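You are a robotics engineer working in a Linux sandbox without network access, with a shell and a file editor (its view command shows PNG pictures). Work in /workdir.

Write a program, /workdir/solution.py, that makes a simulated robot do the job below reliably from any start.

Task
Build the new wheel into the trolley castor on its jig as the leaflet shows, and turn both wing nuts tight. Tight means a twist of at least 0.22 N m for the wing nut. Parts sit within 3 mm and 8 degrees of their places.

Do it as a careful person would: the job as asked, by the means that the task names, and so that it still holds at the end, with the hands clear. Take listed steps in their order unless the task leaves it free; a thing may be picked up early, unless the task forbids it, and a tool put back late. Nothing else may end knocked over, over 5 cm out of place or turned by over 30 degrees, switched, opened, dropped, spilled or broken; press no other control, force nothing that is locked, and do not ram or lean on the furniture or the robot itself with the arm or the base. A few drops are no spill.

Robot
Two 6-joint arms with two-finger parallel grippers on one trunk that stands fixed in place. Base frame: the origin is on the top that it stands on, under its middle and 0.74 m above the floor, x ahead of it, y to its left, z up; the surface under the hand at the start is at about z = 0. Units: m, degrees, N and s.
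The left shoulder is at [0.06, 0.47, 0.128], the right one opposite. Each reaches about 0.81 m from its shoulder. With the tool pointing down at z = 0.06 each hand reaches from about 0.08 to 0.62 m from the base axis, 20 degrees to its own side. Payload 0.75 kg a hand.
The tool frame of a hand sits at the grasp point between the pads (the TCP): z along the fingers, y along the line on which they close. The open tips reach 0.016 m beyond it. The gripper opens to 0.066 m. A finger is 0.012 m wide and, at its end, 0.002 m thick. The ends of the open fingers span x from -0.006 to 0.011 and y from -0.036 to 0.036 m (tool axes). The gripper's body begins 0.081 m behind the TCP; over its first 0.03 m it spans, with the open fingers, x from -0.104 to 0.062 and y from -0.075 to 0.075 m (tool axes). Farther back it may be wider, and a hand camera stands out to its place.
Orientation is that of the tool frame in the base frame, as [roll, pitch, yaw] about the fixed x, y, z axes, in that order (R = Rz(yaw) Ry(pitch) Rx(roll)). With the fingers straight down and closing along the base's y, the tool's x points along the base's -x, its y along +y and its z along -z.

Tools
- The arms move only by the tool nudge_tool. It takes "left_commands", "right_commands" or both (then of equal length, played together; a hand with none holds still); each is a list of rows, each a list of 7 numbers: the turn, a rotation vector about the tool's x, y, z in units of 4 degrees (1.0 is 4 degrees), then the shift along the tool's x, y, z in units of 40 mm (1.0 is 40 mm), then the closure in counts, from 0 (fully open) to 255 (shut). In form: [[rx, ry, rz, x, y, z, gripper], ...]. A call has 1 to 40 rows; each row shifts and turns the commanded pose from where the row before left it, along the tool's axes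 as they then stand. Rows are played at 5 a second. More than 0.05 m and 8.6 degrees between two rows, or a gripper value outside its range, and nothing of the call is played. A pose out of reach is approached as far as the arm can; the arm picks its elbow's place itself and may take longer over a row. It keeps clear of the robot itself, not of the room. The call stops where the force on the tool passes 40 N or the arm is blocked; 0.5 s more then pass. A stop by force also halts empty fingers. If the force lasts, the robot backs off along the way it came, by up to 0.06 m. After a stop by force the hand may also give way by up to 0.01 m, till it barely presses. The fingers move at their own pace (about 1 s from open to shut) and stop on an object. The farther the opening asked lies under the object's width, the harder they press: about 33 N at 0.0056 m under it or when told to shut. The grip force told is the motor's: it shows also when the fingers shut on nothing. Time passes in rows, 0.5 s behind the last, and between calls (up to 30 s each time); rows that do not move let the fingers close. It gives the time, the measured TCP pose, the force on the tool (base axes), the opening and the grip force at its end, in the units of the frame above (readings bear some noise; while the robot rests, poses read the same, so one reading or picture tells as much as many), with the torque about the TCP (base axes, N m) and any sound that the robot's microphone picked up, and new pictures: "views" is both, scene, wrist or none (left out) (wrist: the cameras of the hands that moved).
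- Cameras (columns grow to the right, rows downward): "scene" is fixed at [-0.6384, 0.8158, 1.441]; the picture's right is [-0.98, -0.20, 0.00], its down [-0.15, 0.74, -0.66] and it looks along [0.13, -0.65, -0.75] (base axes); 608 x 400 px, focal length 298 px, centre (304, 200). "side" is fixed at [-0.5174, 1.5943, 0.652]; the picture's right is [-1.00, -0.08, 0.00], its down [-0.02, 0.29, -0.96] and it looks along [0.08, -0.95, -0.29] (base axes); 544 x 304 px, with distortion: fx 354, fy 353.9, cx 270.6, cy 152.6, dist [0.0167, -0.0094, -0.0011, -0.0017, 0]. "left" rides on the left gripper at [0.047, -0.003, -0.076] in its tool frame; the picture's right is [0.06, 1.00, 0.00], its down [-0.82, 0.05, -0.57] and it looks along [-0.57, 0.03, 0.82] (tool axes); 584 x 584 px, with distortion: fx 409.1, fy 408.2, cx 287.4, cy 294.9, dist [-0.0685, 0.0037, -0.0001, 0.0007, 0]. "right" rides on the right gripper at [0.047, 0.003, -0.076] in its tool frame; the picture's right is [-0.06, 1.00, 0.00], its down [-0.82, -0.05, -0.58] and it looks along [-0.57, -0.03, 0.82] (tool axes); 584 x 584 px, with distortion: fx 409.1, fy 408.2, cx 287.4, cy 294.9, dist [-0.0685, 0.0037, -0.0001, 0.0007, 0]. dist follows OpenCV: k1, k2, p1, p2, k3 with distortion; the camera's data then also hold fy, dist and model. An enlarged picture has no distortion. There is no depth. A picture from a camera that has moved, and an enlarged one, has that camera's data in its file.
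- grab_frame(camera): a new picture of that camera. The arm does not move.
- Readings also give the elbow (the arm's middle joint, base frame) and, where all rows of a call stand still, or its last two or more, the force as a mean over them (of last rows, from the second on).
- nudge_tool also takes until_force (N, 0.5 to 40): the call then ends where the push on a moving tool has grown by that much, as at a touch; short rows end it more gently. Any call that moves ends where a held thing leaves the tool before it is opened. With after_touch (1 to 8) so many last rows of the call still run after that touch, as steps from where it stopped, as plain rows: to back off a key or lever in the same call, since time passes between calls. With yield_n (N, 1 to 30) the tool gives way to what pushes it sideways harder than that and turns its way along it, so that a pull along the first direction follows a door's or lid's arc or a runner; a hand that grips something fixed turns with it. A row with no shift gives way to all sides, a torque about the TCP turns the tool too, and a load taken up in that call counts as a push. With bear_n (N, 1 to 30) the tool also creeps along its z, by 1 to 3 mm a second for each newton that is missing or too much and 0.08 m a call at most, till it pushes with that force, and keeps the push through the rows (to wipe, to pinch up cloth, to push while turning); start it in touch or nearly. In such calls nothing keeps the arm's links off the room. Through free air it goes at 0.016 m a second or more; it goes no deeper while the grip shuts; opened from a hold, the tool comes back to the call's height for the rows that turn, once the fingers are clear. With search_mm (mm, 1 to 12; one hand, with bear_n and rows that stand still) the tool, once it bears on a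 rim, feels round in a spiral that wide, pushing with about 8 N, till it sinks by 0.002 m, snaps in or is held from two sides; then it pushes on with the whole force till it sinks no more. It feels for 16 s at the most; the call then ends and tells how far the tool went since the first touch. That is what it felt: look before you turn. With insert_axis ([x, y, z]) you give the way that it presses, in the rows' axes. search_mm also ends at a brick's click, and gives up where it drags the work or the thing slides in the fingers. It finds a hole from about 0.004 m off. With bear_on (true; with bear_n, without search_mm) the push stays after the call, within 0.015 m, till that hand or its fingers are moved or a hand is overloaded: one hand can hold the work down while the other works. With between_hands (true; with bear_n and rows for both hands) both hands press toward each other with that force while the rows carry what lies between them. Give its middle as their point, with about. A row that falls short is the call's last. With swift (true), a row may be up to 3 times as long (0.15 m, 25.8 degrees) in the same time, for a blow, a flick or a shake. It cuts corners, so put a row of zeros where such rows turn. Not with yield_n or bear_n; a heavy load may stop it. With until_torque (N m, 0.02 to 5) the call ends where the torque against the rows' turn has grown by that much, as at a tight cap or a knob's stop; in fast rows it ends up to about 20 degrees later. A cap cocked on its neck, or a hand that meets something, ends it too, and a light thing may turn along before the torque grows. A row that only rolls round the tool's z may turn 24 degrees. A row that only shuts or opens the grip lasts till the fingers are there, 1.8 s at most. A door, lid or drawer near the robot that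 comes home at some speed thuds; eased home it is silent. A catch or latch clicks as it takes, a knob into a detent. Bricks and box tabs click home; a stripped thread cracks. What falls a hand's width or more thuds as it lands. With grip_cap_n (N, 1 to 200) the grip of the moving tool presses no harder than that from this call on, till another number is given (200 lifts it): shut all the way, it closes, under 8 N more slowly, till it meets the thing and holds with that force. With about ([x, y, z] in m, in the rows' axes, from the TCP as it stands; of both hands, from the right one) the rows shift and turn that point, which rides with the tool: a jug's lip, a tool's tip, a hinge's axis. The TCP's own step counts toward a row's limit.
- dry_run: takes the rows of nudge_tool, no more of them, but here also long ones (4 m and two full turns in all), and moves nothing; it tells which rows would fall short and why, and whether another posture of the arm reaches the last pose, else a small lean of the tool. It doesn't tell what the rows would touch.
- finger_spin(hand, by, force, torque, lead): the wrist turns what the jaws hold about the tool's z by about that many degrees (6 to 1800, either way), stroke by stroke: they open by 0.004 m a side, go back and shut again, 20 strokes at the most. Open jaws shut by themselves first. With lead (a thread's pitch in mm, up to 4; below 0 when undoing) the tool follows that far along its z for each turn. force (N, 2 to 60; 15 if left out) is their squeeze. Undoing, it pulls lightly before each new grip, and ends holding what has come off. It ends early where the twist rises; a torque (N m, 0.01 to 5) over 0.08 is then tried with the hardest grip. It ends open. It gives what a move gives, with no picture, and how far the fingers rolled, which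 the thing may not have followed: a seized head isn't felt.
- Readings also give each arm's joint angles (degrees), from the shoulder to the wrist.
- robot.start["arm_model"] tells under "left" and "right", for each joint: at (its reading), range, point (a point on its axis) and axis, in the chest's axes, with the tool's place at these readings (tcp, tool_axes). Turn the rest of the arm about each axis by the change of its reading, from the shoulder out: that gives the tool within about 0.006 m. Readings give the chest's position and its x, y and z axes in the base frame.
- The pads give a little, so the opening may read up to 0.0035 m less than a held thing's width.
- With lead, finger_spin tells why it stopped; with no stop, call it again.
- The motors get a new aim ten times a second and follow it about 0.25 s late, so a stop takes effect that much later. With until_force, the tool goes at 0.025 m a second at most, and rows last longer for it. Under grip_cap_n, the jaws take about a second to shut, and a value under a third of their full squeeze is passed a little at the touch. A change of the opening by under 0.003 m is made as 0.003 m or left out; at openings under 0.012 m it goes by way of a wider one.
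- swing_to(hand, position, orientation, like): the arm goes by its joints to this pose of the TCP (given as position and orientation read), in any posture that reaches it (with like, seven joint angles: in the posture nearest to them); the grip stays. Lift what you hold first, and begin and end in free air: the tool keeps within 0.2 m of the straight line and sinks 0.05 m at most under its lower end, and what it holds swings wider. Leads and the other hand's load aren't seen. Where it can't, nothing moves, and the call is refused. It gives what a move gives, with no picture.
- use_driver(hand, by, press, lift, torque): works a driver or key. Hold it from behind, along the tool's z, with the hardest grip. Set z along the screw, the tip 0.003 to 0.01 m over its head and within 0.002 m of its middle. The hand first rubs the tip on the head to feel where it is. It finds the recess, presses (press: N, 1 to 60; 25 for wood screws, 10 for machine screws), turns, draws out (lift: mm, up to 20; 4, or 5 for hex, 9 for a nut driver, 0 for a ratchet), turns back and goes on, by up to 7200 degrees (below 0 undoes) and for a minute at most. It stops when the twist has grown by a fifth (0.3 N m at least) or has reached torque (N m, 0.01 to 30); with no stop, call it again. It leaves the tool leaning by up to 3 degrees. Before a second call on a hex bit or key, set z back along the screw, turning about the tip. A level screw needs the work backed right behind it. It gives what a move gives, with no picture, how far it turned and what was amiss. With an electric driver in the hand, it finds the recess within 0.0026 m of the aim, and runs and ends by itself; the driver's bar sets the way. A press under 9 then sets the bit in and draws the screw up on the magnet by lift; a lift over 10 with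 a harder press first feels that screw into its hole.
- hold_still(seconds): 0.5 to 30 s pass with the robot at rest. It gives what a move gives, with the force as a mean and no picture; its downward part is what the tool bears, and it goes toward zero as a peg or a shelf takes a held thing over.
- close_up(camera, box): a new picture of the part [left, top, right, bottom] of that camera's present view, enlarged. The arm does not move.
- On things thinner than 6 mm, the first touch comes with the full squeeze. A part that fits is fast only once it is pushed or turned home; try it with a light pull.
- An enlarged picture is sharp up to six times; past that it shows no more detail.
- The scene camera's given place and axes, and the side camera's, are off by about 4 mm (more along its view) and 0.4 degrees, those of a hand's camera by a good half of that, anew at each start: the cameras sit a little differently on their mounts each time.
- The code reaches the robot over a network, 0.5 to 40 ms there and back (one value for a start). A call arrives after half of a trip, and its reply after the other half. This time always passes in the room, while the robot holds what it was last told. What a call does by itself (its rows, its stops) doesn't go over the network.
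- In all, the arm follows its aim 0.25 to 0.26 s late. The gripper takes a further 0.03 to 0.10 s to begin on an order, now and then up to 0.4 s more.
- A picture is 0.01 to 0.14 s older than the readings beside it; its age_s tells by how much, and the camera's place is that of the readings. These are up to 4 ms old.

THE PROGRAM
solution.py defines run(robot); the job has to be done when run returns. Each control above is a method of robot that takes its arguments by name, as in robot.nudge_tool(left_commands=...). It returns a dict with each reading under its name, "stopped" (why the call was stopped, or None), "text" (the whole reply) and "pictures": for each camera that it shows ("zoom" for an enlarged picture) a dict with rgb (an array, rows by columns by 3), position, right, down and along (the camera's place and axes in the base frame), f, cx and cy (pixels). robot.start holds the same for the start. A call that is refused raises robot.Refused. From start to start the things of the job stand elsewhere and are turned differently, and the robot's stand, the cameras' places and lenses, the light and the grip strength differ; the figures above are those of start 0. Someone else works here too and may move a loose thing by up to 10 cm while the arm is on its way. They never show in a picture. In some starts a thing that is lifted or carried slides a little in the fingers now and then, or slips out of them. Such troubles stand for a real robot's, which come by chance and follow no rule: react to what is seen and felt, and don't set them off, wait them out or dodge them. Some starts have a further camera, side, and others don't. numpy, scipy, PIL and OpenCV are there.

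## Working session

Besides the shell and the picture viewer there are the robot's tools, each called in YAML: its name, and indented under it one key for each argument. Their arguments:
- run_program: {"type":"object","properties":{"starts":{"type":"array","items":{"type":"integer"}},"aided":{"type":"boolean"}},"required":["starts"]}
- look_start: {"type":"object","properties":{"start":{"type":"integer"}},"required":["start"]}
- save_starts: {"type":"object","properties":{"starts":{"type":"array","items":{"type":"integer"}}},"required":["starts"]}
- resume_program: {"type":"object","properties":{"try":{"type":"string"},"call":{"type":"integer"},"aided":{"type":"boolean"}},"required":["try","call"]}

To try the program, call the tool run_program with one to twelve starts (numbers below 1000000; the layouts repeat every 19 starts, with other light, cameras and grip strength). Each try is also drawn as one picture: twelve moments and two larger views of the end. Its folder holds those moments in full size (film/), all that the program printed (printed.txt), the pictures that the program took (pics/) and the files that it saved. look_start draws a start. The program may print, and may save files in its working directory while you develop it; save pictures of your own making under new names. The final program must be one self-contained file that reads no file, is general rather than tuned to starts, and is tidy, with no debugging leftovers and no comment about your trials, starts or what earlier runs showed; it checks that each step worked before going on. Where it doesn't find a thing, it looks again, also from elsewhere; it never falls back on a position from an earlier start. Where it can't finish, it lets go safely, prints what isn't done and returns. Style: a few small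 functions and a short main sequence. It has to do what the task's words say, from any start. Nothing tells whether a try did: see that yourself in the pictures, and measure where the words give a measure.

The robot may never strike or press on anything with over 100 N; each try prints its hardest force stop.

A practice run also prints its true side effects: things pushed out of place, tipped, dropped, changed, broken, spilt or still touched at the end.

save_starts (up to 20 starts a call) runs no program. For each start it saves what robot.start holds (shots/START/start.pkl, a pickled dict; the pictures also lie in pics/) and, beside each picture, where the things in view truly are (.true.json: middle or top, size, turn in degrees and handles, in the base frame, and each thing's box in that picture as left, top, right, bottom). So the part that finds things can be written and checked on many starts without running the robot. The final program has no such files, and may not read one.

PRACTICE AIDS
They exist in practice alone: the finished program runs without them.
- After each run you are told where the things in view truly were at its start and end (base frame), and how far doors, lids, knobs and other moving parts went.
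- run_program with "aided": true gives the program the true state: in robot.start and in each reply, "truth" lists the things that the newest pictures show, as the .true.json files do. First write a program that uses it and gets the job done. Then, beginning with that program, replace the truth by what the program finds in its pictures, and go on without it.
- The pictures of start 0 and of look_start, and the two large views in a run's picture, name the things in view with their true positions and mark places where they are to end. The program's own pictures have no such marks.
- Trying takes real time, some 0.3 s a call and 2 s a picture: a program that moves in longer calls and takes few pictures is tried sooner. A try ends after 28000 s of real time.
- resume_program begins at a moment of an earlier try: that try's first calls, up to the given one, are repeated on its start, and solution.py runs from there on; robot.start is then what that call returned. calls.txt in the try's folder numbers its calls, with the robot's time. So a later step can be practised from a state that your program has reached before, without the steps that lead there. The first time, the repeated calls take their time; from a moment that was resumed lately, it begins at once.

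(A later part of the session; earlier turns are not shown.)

run_program:
  starts: [93,94,95,96,97,98,99,100,101,104,105,111]
  aided: true

```text
start 93: the program ran to its end; ended at 1331 s after 1034 calls; force stops 0; side effects: none; picture: runs/035_start93/film.png
truly, at the start (base frame, m): castor fork middle [0.152, 0.046, 0.041], turned 83.0 degrees; thread guard middle [0.171, 0.324, 0.019], turned 91.0 degrees; thread guard middle [0.172, 0.234, 0.019], turned 91.0 degrees; brass spacer middle [0.312, 0.294, 0.007], turned -92.0 degrees; new trolley wheel middle [0.256, -0.185, 0.027], turned 91.0 degrees; fork side plate middle [0.252, -0.305, 0.026], turned 1.0 degrees; hub parts board middle [0.216, 0.28, 0.01], turned -89.0 degrees; castor leaflet middle [0.458, 0.022, 0.133], turned -89.0 degrees; wheel board middle [0.227, -0.24, 0.01], turned -89.0 degrees
truly, at the end (base frame, m): castor fork middle [0.152, 0.046, 0.041], turned 83.0 degrees; thread guard middle [0.144, -0.013, 0.059], turned -78.0 degrees; thread guard middle [0.144, -0.014, 0.027], turned 22.0 degrees; new trolley wheel middle [0.144, -0.014, 0.043], turned 68.0 degrees; fork side plate middle [0.149, 0.019, 0.069], turned 82.0 degrees; flat washer middle [0.144, -0.014, 0.066], turned 72.0 degrees; flat washer middle [0.153, 0.057, 0.067], turned 91.0 degrees; wing nut middle [0.153, 0.056, 0.078], turned 95.0 degrees; wing nut middle [0.144, -0.013, 0.077], turned 113.0 degrees; hub parts board middle [0.215, 0.281, 0.01], turned -89.0 degrees; wheel board middle [0.226, -0.24, 0.01], turned -89.0 degrees; castor leaflet middle [0.458, 0.022, 0.133], turned -89.0 degrees
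Trying again: the right arm was stopped in row 1 (right hand): the held thing left the tool; the commanded pose is now the measured one
Trying again: the left arm was stopped in row 26 (left hand): the held thing left the tool; the commanded pose is now the measured one
The castor is built and both wing nuts are tight.

start 94: the program ran to its end; ended at 1049 s after 818 calls; force stops 0; side effects: none; picture: runs/035_start94/film.png
truly, at the start (base frame, m): castor fork middle [0.252, 0.021, 0.041], turned 29.0 degrees; thread guard middle [0.239, 0.327, 0.019], turned 96.0 degrees; thread guard middle [0.249, 0.238, 0.019], turned 96.0 degrees; ball bearing middle [0.341, 0.227, 0.02], turned 96.0 degrees; brass spacer middle [0.321, 0.262, 0.014], turned 10.0 degrees; new trolley wheel middle [0.272, -0.192, 0.025], turned 8.0 degrees; fork side plate middle [0.294, -0.301, 0.026], turned -2.0 degrees; flat washer middle [0.215, -0.138, 0.017], turned 88.0 degrees; flat washer middle [0.213, -0.193, 0.017], turned 88.0 degrees; wing nut middle [0.17, -0.22, 0.012], turned -173.0 degrees; castor leaflet middle [0.502, 0.021, 0.133], turned -92.0 degrees; wheel board middle [0.272, -0.235, 0.01], turned -92.0 degrees; hub parts board middle [0.289, 0.287, 0.01], turned -84.0 degrees
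truly, at the end (base frame, m): castor fork middle [0.252, 0.021, 0.041], turned 29.0 degrees; thread guard middle [0.199, -0.008, 0.059], turned -40.0 degrees; thread guard middle [0.199, -0.008, 0.027], turned 2.0 degrees; new trolley wheel middle [0.199, -0.009, 0.043], turned -9.0 degrees; fork side plate middle [0.227, 0.007, 0.069], turned 28.0 degrees; flat washer middle [0.261, 0.025, 0.067], turned 75.0 degrees; flat washer middle [0.199, -0.008, 0.066], turned 78.0 degrees; wing nut middle [0.261, 0.025, 0.078], turned 102.0 degrees; wing nut middle [0.199, -0.008, 0.077], turned -16.0 degrees; hub parts board middle [0.288, 0.288, 0.01], turned -84.0 degrees; wheel board middle [0.272, -0.235, 0.01], turned -92.0 degrees
Trying again: the brass spacer is no longer where it was
The castor is built and both wing nuts are tight.

start 95: the program ran to its end; ended at 1139 s after 836 calls; force stops 0; side effects: none; picture: runs/035_start95/film.png
truly, at the start (base frame, m): castor fork middle [0.273, 0.055, 0.041], turned 137.0 degrees; thread guard middle [0.235, 0.331, 0.019], turned 88.0 degrees; thread guard middle [0.233, 0.241, 0.019], turned 88.0 degrees; ball bearing middle [0.326, 0.348, 0.02], turned 88.0 degrees; ball bearing middle [0.322, 0.218, 0.02], turned 88.0 degrees; brass spacer middle [0.383, 0.388, 0.007], turned -61.0 degrees; new trolley wheel middle [0.321, -0.183, 0.027], turned 91.0 degrees; fork side plate middle [0.318, -0.303, 0.026], turned 1.0 degrees; wing nut middle [0.159, -0.205, 0.01], turned -60.0 degrees; wing nut middle [0.148, -0.314, 0.01], turned 101.0 degrees; wheel board middle [0.292, -0.239, 0.01], turned -89.0 degrees; castor leaflet middle [0.513, 0.035, 0.133], turned -88.0 degrees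; hub parts board middle [0.279, 0.285, 0.01], turned -92.0 degrees
truly, at the end (base frame, m): castor fork middle [0.273, 0.056, 0.041], turned 137.0 degrees; thread guard middle [0.317, 0.015, 0.027], turned 31.0 degrees; thread guard middle [0.316, 0.014, 0.059], turned 16.0 degrees; new trolley wheel middle [0.317, 0.015, 0.043], turned 108.0 degrees; fork side plate middle [0.293, 0.038, 0.069], turned 137.0 degrees; flat washer middle [0.266, 0.063, 0.067], turned 160.0 degrees; flat washer middle [0.317, 0.015, 0.066], turned 82.0 degrees; wing nut middle [0.317, 0.015, 0.077], turned 32.0 degrees; wing nut middle [0.266, 0.063, 0.078], turned -25.0 degrees; hub parts board middle [0.278, 0.286, 0.01], turned -92.0 degrees; wheel board middle [0.292, -0.239, 0.01], turned -89.0 degrees
The castor is built and both wing nuts are tight.

start 96: the program ran to its end; ended at 1047 s after 818 calls; force stops 0; side effects: none; picture: runs/035_start96/film.png
truly, at the start (base frame, m): castor fork middle [0.253, -0.038, 0.041], turned -153.0 degrees; thread guard middle [0.229, 0.251, 0.019], turned 92.0 degrees; thread guard middle [0.233, 0.161, 0.019], turned 92.0 degrees; ball bearing middle [0.324, 0.145, 0.02], turned 92.0 degrees; new trolley wheel middle [0.301, -0.245, 0.027], turned 89.0 degrees; fork side plate middle [0.295, -0.365, 0.026], turned -1.0 degrees; castor leaflet middle [0.502, -0.028, 0.133], turned -91.0 degrees; wheel board middle [0.271, -0.3, 0.01], turned -91.0 degrees; hub parts board middle [0.276, 0.208, 0.01], turned -88.0 degrees
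truly, at the end (base frame, m): castor fork middle [0.253, -0.038, 0.041], turned -153.0 degrees; thread guard middle [0.306, -0.01, 0.027], turned -3.0 degrees; thread guard middle [0.306, -0.01, 0.059], turned -34.0 degrees; ball bearing middle [0.306, -0.01, 0.052], turned 117.0 degrees; ball bearing middle [0.306, -0.011, 0.033], turned 137.0 degrees; brass spacer middle [0.306, -0.01, 0.043], turned 13.0 degrees; new trolley wheel middle [0.306, -0.011, 0.043], turned 71.0 degrees; fork side plate middle [0.277, -0.025, 0.069], turned -153.0 degrees; flat washer middle [0.244, -0.041, 0.067], turned 73.0 degrees; flat washer middle [0.307, -0.01, 0.066], turned 83.0 degrees; wing nut middle [0.306, -0.01, 0.077], turned -33.0 degrees; wing nut middle [0.244, -0.042, 0.078], turned -83.0 degrees; wheel board middle [0.27, -0.301, 0.01], turned -91.0 degrees; hub parts board middle [0.276, 0.208, 0.01], turned -87.0 degrees
Trying again: the wing nut is no longer where it was
The castor is built and both wing nuts are tight.

start 97: the program ran to its end; ended at 1200 s after 927 calls; force stops 0; side effects: none; picture: runs/035_start97/film.png
truly, at the start (base frame, m): castor fork middle [0.21, 0.028, 0.041], turned 77.0 degrees; thread guard middle [0.178, 0.308, 0.019], turned 96.0 degrees; thread guard middle [0.188, 0.219, 0.019], turned 96.0 degrees; ball bearing middle [0.266, 0.338, 0.02], turned 96.0 degrees; ball bearing middle [0.279, 0.208, 0.02], turned 96.0 degrees; brass spacer middle [0.245, 0.384, 0.007], turned -179.0 degrees; new trolley wheel middle [0.31, -0.191, 0.027], turned 96.0 degrees; fork side plate middle [0.318, -0.311, 0.026], turned 6.0 degrees; wing nut middle [0.135, -0.304, 0.01], turned 35.0 degrees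; wing nut middle [0.153, -0.356, 0.01], turned 120.0 degrees; wheel board middle [0.286, -0.248, 0.01], turned -84.0 degrees; castor leaflet middle [0.486, 0.029, 0.133], turned -86.0 degrees; hub parts board middle [0.228, 0.268, 0.01], turned -84.0 degrees
truly, at the end (base frame, m): castor fork middle [0.21, 0.028, 0.041], turned 77.0 degrees; thread guard middle [0.196, -0.031, 0.059], turned 8.0 degrees; thread guard middle [0.196, -0.03, 0.027], turned 40.0 degrees; new trolley wheel middle [0.196, -0.03, 0.043], turned 113.0 degrees; fork side plate middle [0.204, 0.002, 0.069], turned 76.0 degrees; flat washer middle [0.213, 0.038, 0.067], turned 112.0 degrees; flat washer middle [0.197, -0.03, 0.066], turned 112.0 degrees; wing nut middle [0.213, 0.038, 0.078], turned -64.0 degrees; wing nut middle [0.196, -0.03, 0.077], turned 166.0 degrees; hub parts board middle [0.225, 0.271, 0.01], turned -84.0 degrees; wheel board middle [0.286, -0.248, 0.01], turned -84.0 degrees
Trying again: the wing nut is no longer where it was
The castor is built and both wing nuts are tight.

start 98: the program ran to its end; ended at 1082 s after 833 calls; force stops 0; side effects: none; picture: runs/035_start98/film.png
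truly, at the start (base frame, m): castor fork middle [0.275, 0.05, 0.041], turned 40.0 degrees; thread guard middle [0.239, 0.342, 0.019], turned 100.0 degrees; thread guard middle [0.255, 0.254, 0.019], turned 100.0 degrees; ball bearing middle [0.347, 0.25, 0.02], turned 100.0 degrees; brass spacer middle [0.366, 0.366, 0.014], turned -78.0 degrees; new trolley wheel middle [0.305, -0.162, 0.027], turned 89.0 degrees; fork side plate middle [0.298, -0.282, 0.026], turned -1.0 degrees; wheel board middle [0.274, -0.217, 0.01], turned -91.0 degrees; castor leaflet middle [0.504, 0.054, 0.133], turned -91.0 degrees; hub parts board middle [0.291, 0.306, 0.01], turned -80.0 degrees
truly, at the end (base frame, m): castor fork middle [0.275, 0.05, 0.041], turned 40.0 degrees; thread guard middle [0.229, 0.012, 0.059], turned -24.0 degrees; thread guard middle [0.229, 0.012, 0.027], turned 7.0 degrees; new trolley wheel middle [0.229, 0.011, 0.043], turned 84.0 degrees; fork side plate middle [0.255, 0.033, 0.069], turned 39.0 degrees; flat washer middle [0.229, 0.012, 0.066], turned 88.0 degrees; flat washer middle [0.283, 0.056, 0.067], turned 96.0 degrees; wing nut middle [0.283, 0.057, 0.078], turned -24.0 degrees; wing nut middle [0.229, 0.012, 0.077], turned 159.0 degrees; hub parts board middle [0.291, 0.306, 0.01], turned -80.0 degrees; wheel board middle [0.275, -0.217, 0.01], turned -91.0 degrees
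The castor is built and both wing nuts are tight.

start 99: the program ran to its end; ended at 1260 s after 895 calls; force stops 0; side effects: none; picture: runs/035_start99/film.png
truly, at the start (base frame, m): castor fork middle [0.241, 0.092, 0.041], turned -150.0 degrees; thread guard middle [0.211, 0.37, 0.019], turned 91.0 degrees; thread guard middle [0.214, 0.28, 0.019], turned 91.0 degrees; ball bearing middle [0.301, 0.392, 0.02], turned 91.0 degrees; ball bearing middle [0.304, 0.262, 0.02], turned 91.0 degrees; brass spacer middle [0.276, 0.315, 0.014], turned 69.0 degrees; new trolley wheel middle [0.303, -0.138, 0.027], turned 91.0 degrees; fork side plate middle [0.301, -0.258, 0.026], turned 1.0 degrees; wheel board middle [0.275, -0.193, 0.01], turned -89.0 degrees; castor leaflet middle [0.491, 0.173, 0.133], turned -86.0 degrees; hub parts board middle [0.257, 0.326, 0.01], turned -89.0 degrees
truly, at the end (base frame, m): castor fork middle [0.241, 0.092, 0.041], turned -150.0 degrees; thread guard middle [0.292, 0.123, 0.027], turned 148.0 degrees; thread guard middle [0.293, 0.122, 0.059], turned 149.0 degrees; ball bearing middle [0.293, 0.122, 0.033], turned 160.0 degrees; new trolley wheel middle [0.293, 0.122, 0.043], turned -13.0 degrees; fork side plate middle [0.265, 0.106, 0.069], turned -150.0 degrees; flat washer middle [0.232, 0.087, 0.067], turned -120.0 degrees; flat washer middle [0.293, 0.123, 0.066], turned -169.0 degrees; wing nut middle [0.293, 0.123, 0.077], turned -150.0 degrees; wing nut middle [0.232, 0.087, 0.078], turned 149.0 degrees; hub parts board middle [0.257, 0.326, 0.01], turned -89.0 degrees; wheel board middle [0.275, -0.193, 0.01], turned -89.0 degrees; castor leaflet middle [0.491, 0.173, 0.133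], turned -86.0 degrees
The castor is built and both wing nuts are tight.

start 100: the program ran to its end; ended at 1102 s after 837 calls; force stops 0; side effects: none; picture: runs/035_start100/film.png
truly, at the start (base frame, m): castor fork middle [0.209, 0.03, 0.041], turned -138.0 degrees; thread guard middle [0.163, 0.288, 0.019], turned 95.0 degrees; thread guard middle [0.171, 0.198, 0.019], turned 95.0 degrees; ball bearing middle [0.262, 0.186, 0.02], turned 95.0 degrees; brass spacer middle [0.299, 0.178, 0.014], turned -91.0 degrees; new trolley wheel middle [0.287, -0.213, 0.027], turned 95.0 degrees; fork side plate middle [0.293, -0.333, 0.026], turned 5.0 degrees; castor leaflet middle [0.456, 0.047, 0.133], turned -89.0 degrees; hub parts board middle [0.212, 0.247, 0.01], turned -85.0 degrees; wheel board middle [0.262, -0.271, 0.01], turned -85.0 degrees
truly, at the end (base frame, m): castor fork middle [0.21, 0.03, 0.041], turned -138.0 degrees; thread guard middle [0.254, 0.07, 0.059], turned -27.0 degrees; thread guard middle [0.254, 0.07, 0.027], turned 14.0 degrees; new trolley wheel middle [0.254, 0.07, 0.043], turned 107.0 degrees; fork side plate middle [0.229, 0.048, 0.069], turned -138.0 degrees; flat washer middle [0.202, 0.023, 0.067], turned 93.0 degrees; flat washer middle [0.254, 0.07, 0.066], turned 19.0 degrees; wing nut middle [0.254, 0.07, 0.077], turned 28.0 degrees; wing nut middle [0.202, 0.023, 0.078], turned 145.0 degrees; wheel board middle [0.262, -0.271, 0.01], turned -85.0 degrees; hub parts board middle [0.211, 0.248, 0.01], turned -85.0 degrees; castor leaflet middle [0.456, 0.047, 0.133], turned -89.0 degrees; wire basket middle [0.309, 0.451, -0.23], turned -85.0 degrees
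The castor is built and both wing nuts are tight.

start 101: the program ran to its end; ended at 1319 s after 979 calls; force stops 0; side effects: none; picture: runs/035_start101/film.png
truly, at the start (base frame, m): castor fork middle [0.224, 0.156, 0.041], turned -175.0 degrees; thread guard middle [0.217, 0.362, 0.019], turned 94.0 degrees; thread guard middle [0.223, 0.272, 0.019], turned 94.0 degrees; ball bearing middle [0.305, 0.388, 0.02], turned 94.0 degrees; ball bearing middle [0.314, 0.259, 0.02], turned 94.0 degrees; brass spacer middle [0.35, 0.43, 0.007], turned -27.0 degrees; new trolley wheel middle [0.31, -0.177, 0.025], turned -5.0 degrees; fork side plate middle [0.335, -0.261, 0.026], turned 4.0 degrees; castor leaflet middle [0.504, 0.015, 0.133], turned -83.0 degrees; wheel board middle [0.305, -0.198, 0.01], turned -86.0 degrees; hub parts board middle [0.265, 0.32, 0.01], turned -86.0 degrees
truly, at the end (base frame, m): castor fork middle [0.224, 0.156, 0.041], turned -175.0 degrees; thread guard middle [0.284, 0.162, 0.059], turned 143.0 degrees; thread guard middle [0.284, 0.162, 0.027], turned 92.0 degrees; new trolley wheel middle [0.284, 0.162, 0.043], turned 1.0 degrees; fork side plate middle [0.251, 0.159, 0.069], turned -175.0 degrees; flat washer middle [0.214, 0.156, 0.067], turned 25.0 degrees; flat washer middle [0.284, 0.162, 0.066], turned 24.0 degrees; wing nut middle [0.214, 0.155, 0.078], turned 167.0 degrees; wing nut middle [0.284, 0.162, 0.077], turned -145.0 degrees; hub parts board middle [0.264, 0.321, 0.01], turned -86.0 degrees; wheel board middle [0.305, -0.198, 0.01], turned -86.0 degrees; small bathroom cleaner bottle middle [0.244, 0.514, -0.229], turned -176.0 degrees
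The castor is built and both wing nuts are tight.

start 104: the program ran to its end; ended at 785 s after 617 calls; force stops 0; side effects: none; picture: runs/035_start104/film.png
truly, at the start (base frame, m): castor fork middle [0.228, -0.007, 0.041], turned -86.0 degrees; thread guard middle [0.189, 0.271, 0.019], turned 95.0 degrees; thread guard middle [0.197, 0.182, 0.019], turned 95.0 degrees; ball bearing middle [0.288, 0.169, 0.02], turned 95.0 degrees; brass spacer middle [0.321, 0.229, 0.014], turned -168.0 degrees; new trolley wheel middle [0.309, -0.217, 0.027], turned 94.0 degrees; fork side plate middle [0.312, -0.337, 0.026], turned 4.0 degrees; castor leaflet middle [0.485, 0.01, 0.133], turned -89.0 degrees; wheel board middle [0.283, -0.274, 0.01], turned -86.0 degrees; hub parts board middle [0.238, 0.23, 0.01], turned -85.0 degrees
truly, at the end (base frame, m): castor fork middle [0.228, -0.007, 0.041], turned -86.0 degrees; thread guard middle [0.224, 0.053, 0.027], turned 64.0 degrees; thread guard middle [0.224, 0.053, 0.059], turned 25.0 degrees; ball bearing middle [0.224, 0.052, 0.033], turned 117.0 degrees; ball bearing middle [0.224, 0.052, 0.052], turned 107.0 degrees; brass spacer middle [0.224, 0.052, 0.043], turned -166.0 degrees; new trolley wheel middle [0.224, 0.052, 0.043], turned 113.0 degrees; fork side plate middle [0.227, 0.02, 0.068], turned -86.0 degrees; wing nut middle [0.145, -0.293, 0.01], turned 157.0 degrees; wing nut middle [0.193, -0.277, 0.013], turned 139.0 degrees; wheel board middle [0.283, -0.274, 0.01], turned -86.0 degrees; hub parts board middle [0.238, 0.23, 0.01], turned -85.0 degrees
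Trying again: the right arm cannot reach [0.227 0.057 0.103]
Trying again: the washer is no longer where it was
Trying again: the washer is no longer where it was
Trying again: the washer is no longer where it was
Trying again: the washer is no longer where it was
Trying again: the washer is no longer where it was
Trying again: the washer is no longer where it was
Trying again: the washer is no longer where it was
Trying again: the washer is no longer where it was
Trying again: the washer is no longer where it was
Trying again: the washer is no longer where it was
Stopped: the washer could not be built in. Not built in: washer, wing nut, wing nut

start 105: the program ran to its end; ended at 1456 s after 1228 calls; force stops 0; side effects: none; picture: runs/035_start105/film.png
truly, at the start (base frame, m): castor fork middle [0.237, -0.085, 0.041], turned -177.0 degrees; thread guard middle [0.198, 0.283, 0.019], turned 97.0 degrees; thread guard middle [0.208, 0.193, 0.019], turned 97.0 degrees; ball bearing middle [0.3, 0.184, 0.02], turned 97.0 degrees; brass spacer middle [0.324, 0.252, 0.014], turned -148.0 degrees; new trolley wheel middle [0.315, -0.216, 0.027], turned 94.0 degrees; fork side plate middle [0.319, -0.336, 0.026], turned 4.0 degrees; castor leaflet middle [0.502, 0.032, 0.133], turned -86.0 degrees; wheel board middle [0.289, -0.273, 0.01], turned -86.0 degrees; hub parts board middle [0.248, 0.243, 0.01], turned -83.0 degrees
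truly, at the end (base frame, m): castor fork middle [0.237, -0.085, 0.041], turned -177.0 degrees; thread guard middle [0.297, -0.081, 0.059], turned -38.0 degrees; thread guard middle [0.297, -0.082, 0.027], turned -71.0 degrees; ball bearing middle [0.297, -0.081, 0.052], turned 144.0 degrees; new trolley wheel middle [0.297, -0.081, 0.043], turned 52.0 degrees; fork side plate middle [0.264, -0.083, 0.069], turned -178.0 degrees; flat washer middle [0.228, -0.085, 0.067], turned -20.0 degrees; wing nut middle [0.227, -0.085, 0.078], turned -77.0 degrees; wing nut middle [0.297, -0.082, 0.077], turned -27.0 degrees; wheel board middle [0.289, -0.273, 0.01], turned -86.0 degrees; hub parts board middle [0.247, 0.243, 0.01], turned -83.0 degrees
Trying again: the brass spacer is no longer where it was
Trying again: the wing nut is out of reach
Trying again: the wing nut is out of reach
Trying again: the wing nut is out of reach
The castor is built and both wing nuts are tight.

start 111: the program ran to its end; ended at 1186 s after 889 calls; force stops 0; side effects: none; picture: runs/035_start111/film.png
truly, at the start (base frame, m): castor fork middle [0.267, -0.001, 0.041], turned -15.0 degrees; thread guard middle [0.229, 0.336, 0.019], turned 91.0 degrees; thread guard middle [0.23, 0.246, 0.019], turned 91.0 degrees; ball bearing middle [0.319, 0.357, 0.02], turned 91.0 degrees; ball bearing middle [0.32, 0.227, 0.02], turned 91.0 degrees; brass spacer middle [0.378, 0.298, 0.007], turned -88.0 degrees; new trolley wheel middle [0.314, -0.173, 0.027], turned 91.0 degrees; fork side plate middle [0.31, -0.293, 0.026], turned 1.0 degrees; wheel board middle [0.284, -0.228, 0.01], turned -89.0 degrees; castor leaflet middle [0.515, 0.061, 0.133],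 turned -89.0 degrees; hub parts board middle [0.275, 0.292, 0.01], turned -89.0 degrees
truly, at the end (base frame, m): castor fork middle [0.267, -0.002, 0.041], turned -16.0 degrees; thread guard middle [0.209, 0.015, 0.059], turned 30.0 degrees; thread guard middle [0.209, 0.015, 0.027], turned 101.0 degrees; ball bearing middle [0.209, 0.014, 0.052], turned 150.0 degrees; new trolley wheel middle [0.209, 0.014, 0.043], turned 30.0 degrees; fork side plate middle [0.24, 0.005, 0.069], turned -17.0 degrees; flat washer middle [0.277, -0.005, 0.067], turned 36.0 degrees; wing nut middle [0.277, -0.005, 0.078], turned 101.0 degrees; hub parts board middle [0.273, 0.293, 0.01], turned -89.0 degrees; wheel board middle [0.284, -0.228, 0.01], turned -89.0 degrees
Trying again: the brass spacer is no longer where it was
The castor is built and both wing nuts are tight.
```

```bash
cd /workdir; ls; wc -l src/*.py; ls runs 2>/dev/null | tail -20
```

```text
__pycache__
dev
exp
pics
runs
shots
solution.py
src
start0
   96 src/10_base.py
  206 src/20_view.py
   56 src/30_jig.py
  227 src/35_parts.py
  280 src/40_arm.py
  165 src/50_calib.py
  246 src/60_find.py
  218 src/70_handle.py
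  131 src/72_fit.py
   85 src/75_nut.py
   93 src/80_steps.py
   14 src/90_main.py
 1817 total
033_start86
033_start87
033_start88
033_start89
033_start90
033_start91
033_start92
034_start87
035_start100
035_start101
035_start104
035_start105
035_start111
035_start93
035_start94
035_start95
035_start96
035_start97
035_start98
035_start99
```

```bash
cd /workdir; cat dev/nt.sh dev/resume.sh dev/mkfull.sh; cat src/70_handle.py
```

```text
#!/bin/bash
# nt.sh rundir from to [exclude regex]: notes between two call numbers
awk -v a=${2:-0} -v b=${3:-99999} '{n=substr($1,2)+0} n>=a && n<=b' /workdir/runs/$1/notes.txt | grep -v -E "\] (${4:-settle|press|checkpoint|centre|again|opened|tighten|survey})" | sed -E 's/^\[([0-9]+) ([0-9]+s) [0-9]+\]/\1/; s/, /,/g; s/ +/ /g; s/thread guard/guard/; s/brass spacer/spacer/; s/wing nut/nut/; s/side plate/plate/' | cut -c1-135
#!/bin/bash
# resume.sh RUNDIR CALL [last step] : solution.py goes on from that checkpoint
cd /workdir; dev/build.sh; cat src/[0-8]*.py dev/hook.py > solution.py
cat >> solution.py <<EOF


def run(robot):
    robot = Logged(robot)
    bench, extra = restore(robot, '/workdir/runs/$1/state_$2.pkl')
    try:
        for step in LEAFLET[len(bench.built):${3:-11}]:
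            note("=====", kind=step[0]); checkpoint(bench, step=len(bench.built))
            build_in(bench, *step); bench.built.append((step[0], on_jig(*step[1:])))
        checkpoint(bench, step=len(bench.built))
    except Exception:
        _tb.print_exc(file=__import__('sys').stdout)
    withdraw(bench, step[0])
EOF
python3 -m py_compile solution.py
#!/bin/bash
# mkfull.sh : solution.py = sources + harness + main (with notes)
cd /workdir; dev/build.sh; cat src/[0-8]*.py dev/hook.py src/9*.py > solution.py; python3 -m py_compile solution.py
# ---------------------------------------------------------------- taking and setting down

GAP = 4 * MM            # between a part and each finger before they shut
LEANS = (38.0, -47.0)   # how far the hand can pitch close to the table


def is_toppled(kind, part):
    """Whether a part has to be set upright first."""
    return part.tilt > (25 if kind in (WASHER, BEARING) else 45)


def by_hub(kind, axes):
    """Whether fingers that stand so to a nut close on its hub, not on its wings."""
    return kind is NUT and abs(axes[0, 1]) < 0.8


def in_hand(kind, axes):
    """The pose in the tool frame of a part that is gripped with the tool's axes standing so to its own."""
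    ends = np.array([0.5 * MM if kind is NUT else 3 * MM, 0, FINGER_END])
    if by_hub(kind, axes):
        return Pose(axes, UP * 4 * MM - axes @ (ends + 2.5 * MM * X)).inverse()
    return Pose(axes, UP * kind.hold - axes @ ends).inverse()


def righting_grips(kind, part, share):
    """Grips on a toppled part with the hand leaning toward its top, so that a lean the other way rights it."""
    waist, pad = part(UP * (12.3 * MM if kind is NUT else kind.height / 2)), np.array([2.5, 0, 13.0]) * MM
    leans, top = (26, 26), part.axis
    if kind is NUT:
        across = np.cross(UP, part.R[:, 0])
        leans, top = LEANS, across * np.copysign(1, across @ top)
    turns = [hand_axes(heading(top) + yaw, share * lean) for yaw, lean in zip((0, 180), leans)]
    if kind is NUT:
        turns = [align(R[:, 1], part.R[:, 0] * np.sign(part.R[:, 0] @ R[:, 1])) @ R for R in turns]
    return [Pose(R, waist - R @ pad).inverse() @ part for R in turns]


def makeshift_grips(kind, part):
    """Sets of grips that serve to right a part or to move it to a better place; the best set comes first."""
    if is_toppled(kind, part):
        return [righting_grips(kind, part, share) for share in (1, 0.75, 0.5, 0, -0.5)]
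    ways = [kind.yaws] + [(0, 20, 160, 180, 200, 340), (40, 140, 220, 320)] * (kind is NUT)
    return [[in_hand(kind, hand_axes(yaw, pitch)) for yaw in yaws for pitch in {lean, -lean}]
            for lean in (0, 15, 30) for yaws in ways]


def beside(kind, points):
    """Points at both fingers that hold a part, from their x, their distance from the pad and from its end (mm)."""
    one = np.array(list(points)) * [MM, MM, -MM] + [0, kind.width / 2, FINGER_END]
    return np.vstack([one, one * [1, -1, 1]])


def hindrance(bench, kind, pose):
    """How many mm too soon the fingers would meet the jig on their way down. A like grip that failed counts too."""
    fingers = pose(beside(kind, ((x, y, z) for z in range(0, 50, 8) for y in (1 + z / 10, 4 + z / 4, 7 + z / 2.3)
                                 for x in np.linspace(-2 - z / 2.7, 8.5 + z / 5, 4))))
    tops = bench.relief(fingers)
    alike = sum(norm(pose(PAD) - miss(PAD)) < 10 * MM and abs(pose.R[:, 1] @ miss.R[:, 1]) > 0.85
                and pose.axis @ miss.axis > 0.97 for miss in bench.misses)
    return np.max((tops - fingers[:, 2])[tops > 0], initial=0) / MM + 4 * alike ** 2


def clutter(view, kind, part):
    """A cost of tool poses, for edges in the picture where the fingers come down."""
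    view.hide(kind.hull(part), 1.5 * MM)
    tone = cv2.GaussianBlur(view.tone, (0, 0), 0.5 * MM * view.scale(part.t))
    slope = np.linalg.norm(np.dstack(np.gradient(tone, axis=(0, 1))), axis=2) * MM * view.scale(part.t)
    edges = (np.clip(slope / 0.05 - 0.4, 0, 1) * view.free).astype(np.float32)
    room = beside(kind, product(range(-5, 12, 2), range(1, 12), (0, 8)))
    return lambda pose: 12 * float(view.sample(edges, view.pixels(pose(room))[:, None]).mean())


def sighting_pose(kind, pose):
    """From a tool pose that holds a part on a pin's tip, the one from which the camera sees that tip."""
    aside = {WHEEL: 0 * X, PLATE: 33 * MM * Y}.get(kind, (kind.radius + 6 * MM) * X)
    return pose.moved(12 * MM * UP - pose.R @ aside * [1, 1, 0])


def placing(bench, arm, kind, held, x, spare=0.0):
    """The best tool pose that holds a part at the height of the pins' tips with some reach to spare, or None."""
    def in_reach(pose):
        farther = pose.moved(spare * unit(pose.t - arm.shoulder))
        steps = sighting_pose(kind, farther), farther.moved(22 * MM * UP)
        return all(arm.posture(step) is not None for step in steps)

    yaws = (0,) if kind is PLATE else range(0, 360, 15)
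    poses = [bench.jig @ on_jig(x, TIP, yaw) @ held.inverse() for yaw in yaws]
    return easiest(bench, arm, list(filter(in_reach, poses)),
                   lambda pose: 3 * (kind is not NUT) * (pose.R[:, 1] @ bench.jig.R[:, 0]) ** 4)


def proper_grips(bench, arm, kind, x):
    """Sets of grips with which an upright part can go straight to its pin; the best set comes first."""
    spare = min(7 + 4 * bench.attempt, 20) * MM
    for pitch in (0,) if kind is NUT else (0, -8, 8):
        grips = [in_hand(kind, hand_axes(yaw, pitch)) for yaw in kind.yaws]
        groups = [[held] for held in grips] if kind is PLATE else [grips]
        yield [held for group in groups if placing(bench, arm, kind, group[0], x, spare) for held in group]


def choose_grip(bench, arm, view, kind, part, x):
    """How a part is to lie in the hand, and whether it can go straight to its pin like that."""
    crowding = clutter(view, kind, part)
    for allowed, ready in product((5, 9, 14, 30, 90), (False,) if is_toppled(kind, part) else (True, False)):
        for grips in proper_grips(bench, arm, kind, x) if ready else makeshift_grips(kind, part):
            poses = [part @ held.inverse() for held in grips]
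            poses = [pose for pose in poses if hindrance(bench, kind, pose) < allowed
                     and (ready or arm.posture(pose.moved(25 * MM * UP)) is not None)]
            pose = easiest(bench, arm, poses, lambda pose: crowding(pose) + 0.7 * hindrance(bench, kind, pose))
            if pose:
                note("hindrance", mm=round(hindrance(bench, kind, pose)))  # dev
                return pose.inverse() @ part, ready
    raise Trouble(f"the {kind.name} is out of reach")


def follow_up(view, kind, pose, slack):
    """The pose of a part that is thought to lie within `slack` of a pose, or None."""
    sample("follow", view, kind, pose=pose)  # dev
    part = home_in(view, kind, pose, slack)
    good = merit(part) > 0.55
    if np.degrees(norm(np.cross(part.axis, pose.axis))) < 2.5:
        level = Pose(align(part.axis, pose.axis) @ part.R, part.t)
        level = level.moved(part(UP * kind.height) - level(UP * kind.height))
        part = refine(view, kind, level, 0.3, (1, 1, 1, 0.05, 0.05, 3))
    note("free", view=view, kind=kind, pose=part)  # dev
    return part if good else None


def let_go(arm, kind, height):
    """Open the fingers a little and lift the hand to a height."""
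    arm.ease()
    arm.grip(max(kind.width, arm.opening) + 2 * GAP)
    note("opened", force=arm.force, z=arm.tool.t[2])  # dev
    rise(arm, height, 12 * MM)


def take(bench, arm, kind, part, held):
    """Pick a part up. Returns its pose in the tool frame."""
    clear = max(kind.height - kind.hold, 4 * MM) + 6 * MM
    bench.use(arm)
    arm.spread(kind.width + 2 * GAP + 4 * MM * is_toppled(kind, part))
    travel(arm, (part @ held.inverse()).moved((clear + 8 * MM) * UP))
    before = part  # dev
    part = follow_up(arm.look_closely(part(kind.middle), 2 * kind.radius + 25 * MM), kind, part, 5 * MM)
    if part is None:
        raise Trouble(f"the {kind.name} is no longer where it was")
    note("again", shift=before.step_to(part), support=part.support)  # dev
    pose = part @ held.inverse()
    arm.glide(arm.raised(pose, PAD, clear + 3 * MM))
    arm.settle(pose, across=0.8 * MM, stride=3.5 * MM, patience=2)
    arm.ease()
    least = 14 * MM if by_hub(kind, held.R.T) else kind.width - 4.5 * MM
    held = arm.tool.inverse() @ part
    held.t[1] -= held(UP * kind.hold)[1]
    arm.grip(0)
    note("gripped", opening=arm.opening, force=arm.reply[f"{arm.name}_grip_force"])  # dev
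    for view in bench.views:
        view.hide(kind.hull(part), 4 * MM)
    gripped = least < arm.opening < kind.width + 1.5 * MM
    if not (gripped and arm.glide(arm.tool.moved(24 * MM * UP), 5 * MM)):
        bench.misses.append(pose)
        let_go(arm, kind, pose.t[2] + 30 * MM)
        raise Trouble(f"the {kind.name} did not come up in the fingers")
    bench.left = None
    return held


def lowering(kind, held, spot, yaw):
    """The tool's pose that stands a held part on a spot, as upright as the hand's lean allows."""
    if held.axis[2] > 0 and kind not in (NUT, PLATE):
        held = held @ Pose(about(X, 180), UP * kind.height)
    R = about(UP, yaw) @ held.R.T
    excess = np.degrees(np.arccos(min(-R[2, 2], 1))) - abs(LEANS[int(R[2, 0] < 0)])
    R = about(unit(np.cross(R[:, 2], -UP)), max(excess, 0)) @ R
    ends = np.array([(-2 * MM, 0, FINGER_END), (8.4 * MM, 0, FINGER_END)])
    foot = circle(9 if kind is NUT else kind.width / MM / 2, 0)[:, :3] * MM
    foot = held(np.vstack([foot, foot + min(kind.height, 9 * MM) * UP]))
    return Pose(R, spot - R @ held.t * [1, 1, 0] - UP * ((np.vstack([ends, foot]) @ R[2]).min() + 2.5 * MM))


def set_down(bench, arm, kind, held, spot):
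    """Stand a held part on the table; one that may fall over again, so that it is then easy to take."""
    def cost(pose):
        part = pose @ held
        again = min(awkwardness(bench, arm, part @ grip.inverse()) for grip in righting_grips(kind, part, 1))
        return min(again, 6) if part.tilt > 25 else 0

    poses = [lowering(kind, held, spot, yaw) for yaw in range(0, 360, 15)]
    pose = easiest(bench, arm, [pose for pose in poses if arm.posture(pose.moved(0.03 * UP)) is not None], cost)
    if pose is None:
        raise Trouble(f"the {kind.name} cannot be set down")
    bench.use(arm)
    travel(arm, arm.raised(pose, held.t, 12 * MM))
    arm.settle(pose, held.t, guided=np.inf, stride=2 * MM, patience=2)
    let_go(arm, kind, pose.t[2] + 35 * MM)


def fetch(bench, kind, x, near):
    """Get a part upright into a hand that reaches its pin. Returns that arm and the part's pose in its hand."""
    fitter = bench.arm_for(bench.pin(x))
    for _ in range(6):
        arm, view, part = find(bench, kind, near, bench.pin(x))
        bench.left = part(kind.middle)
        if part.tilt < 2.5:
            part = flat_pose(part.t, part.yaw)
        held, ready = choose_grip(bench, arm, view, kind, part, x)
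        note("grip", arm=arm.name, ready=ready, lean=180 - held.tilt)  # dev
        if ready:
            return arm, take(bench, arm, kind, part, held)
        if is_toppled(kind, part):
            spot = free_spot(bench, [arm], 0.05)
        else:
            spot = free_spot(bench, [arm] if arm is fitter else [arm, fitter], kind.radius + 6 * MM)
        set_down(bench, arm, kind, take(bench, arm, kind, part, held), spot)
        near = bench.left = spot + kind.middle
    raise Trouble(f"the {kind.name} could not be got into the right grip")
```

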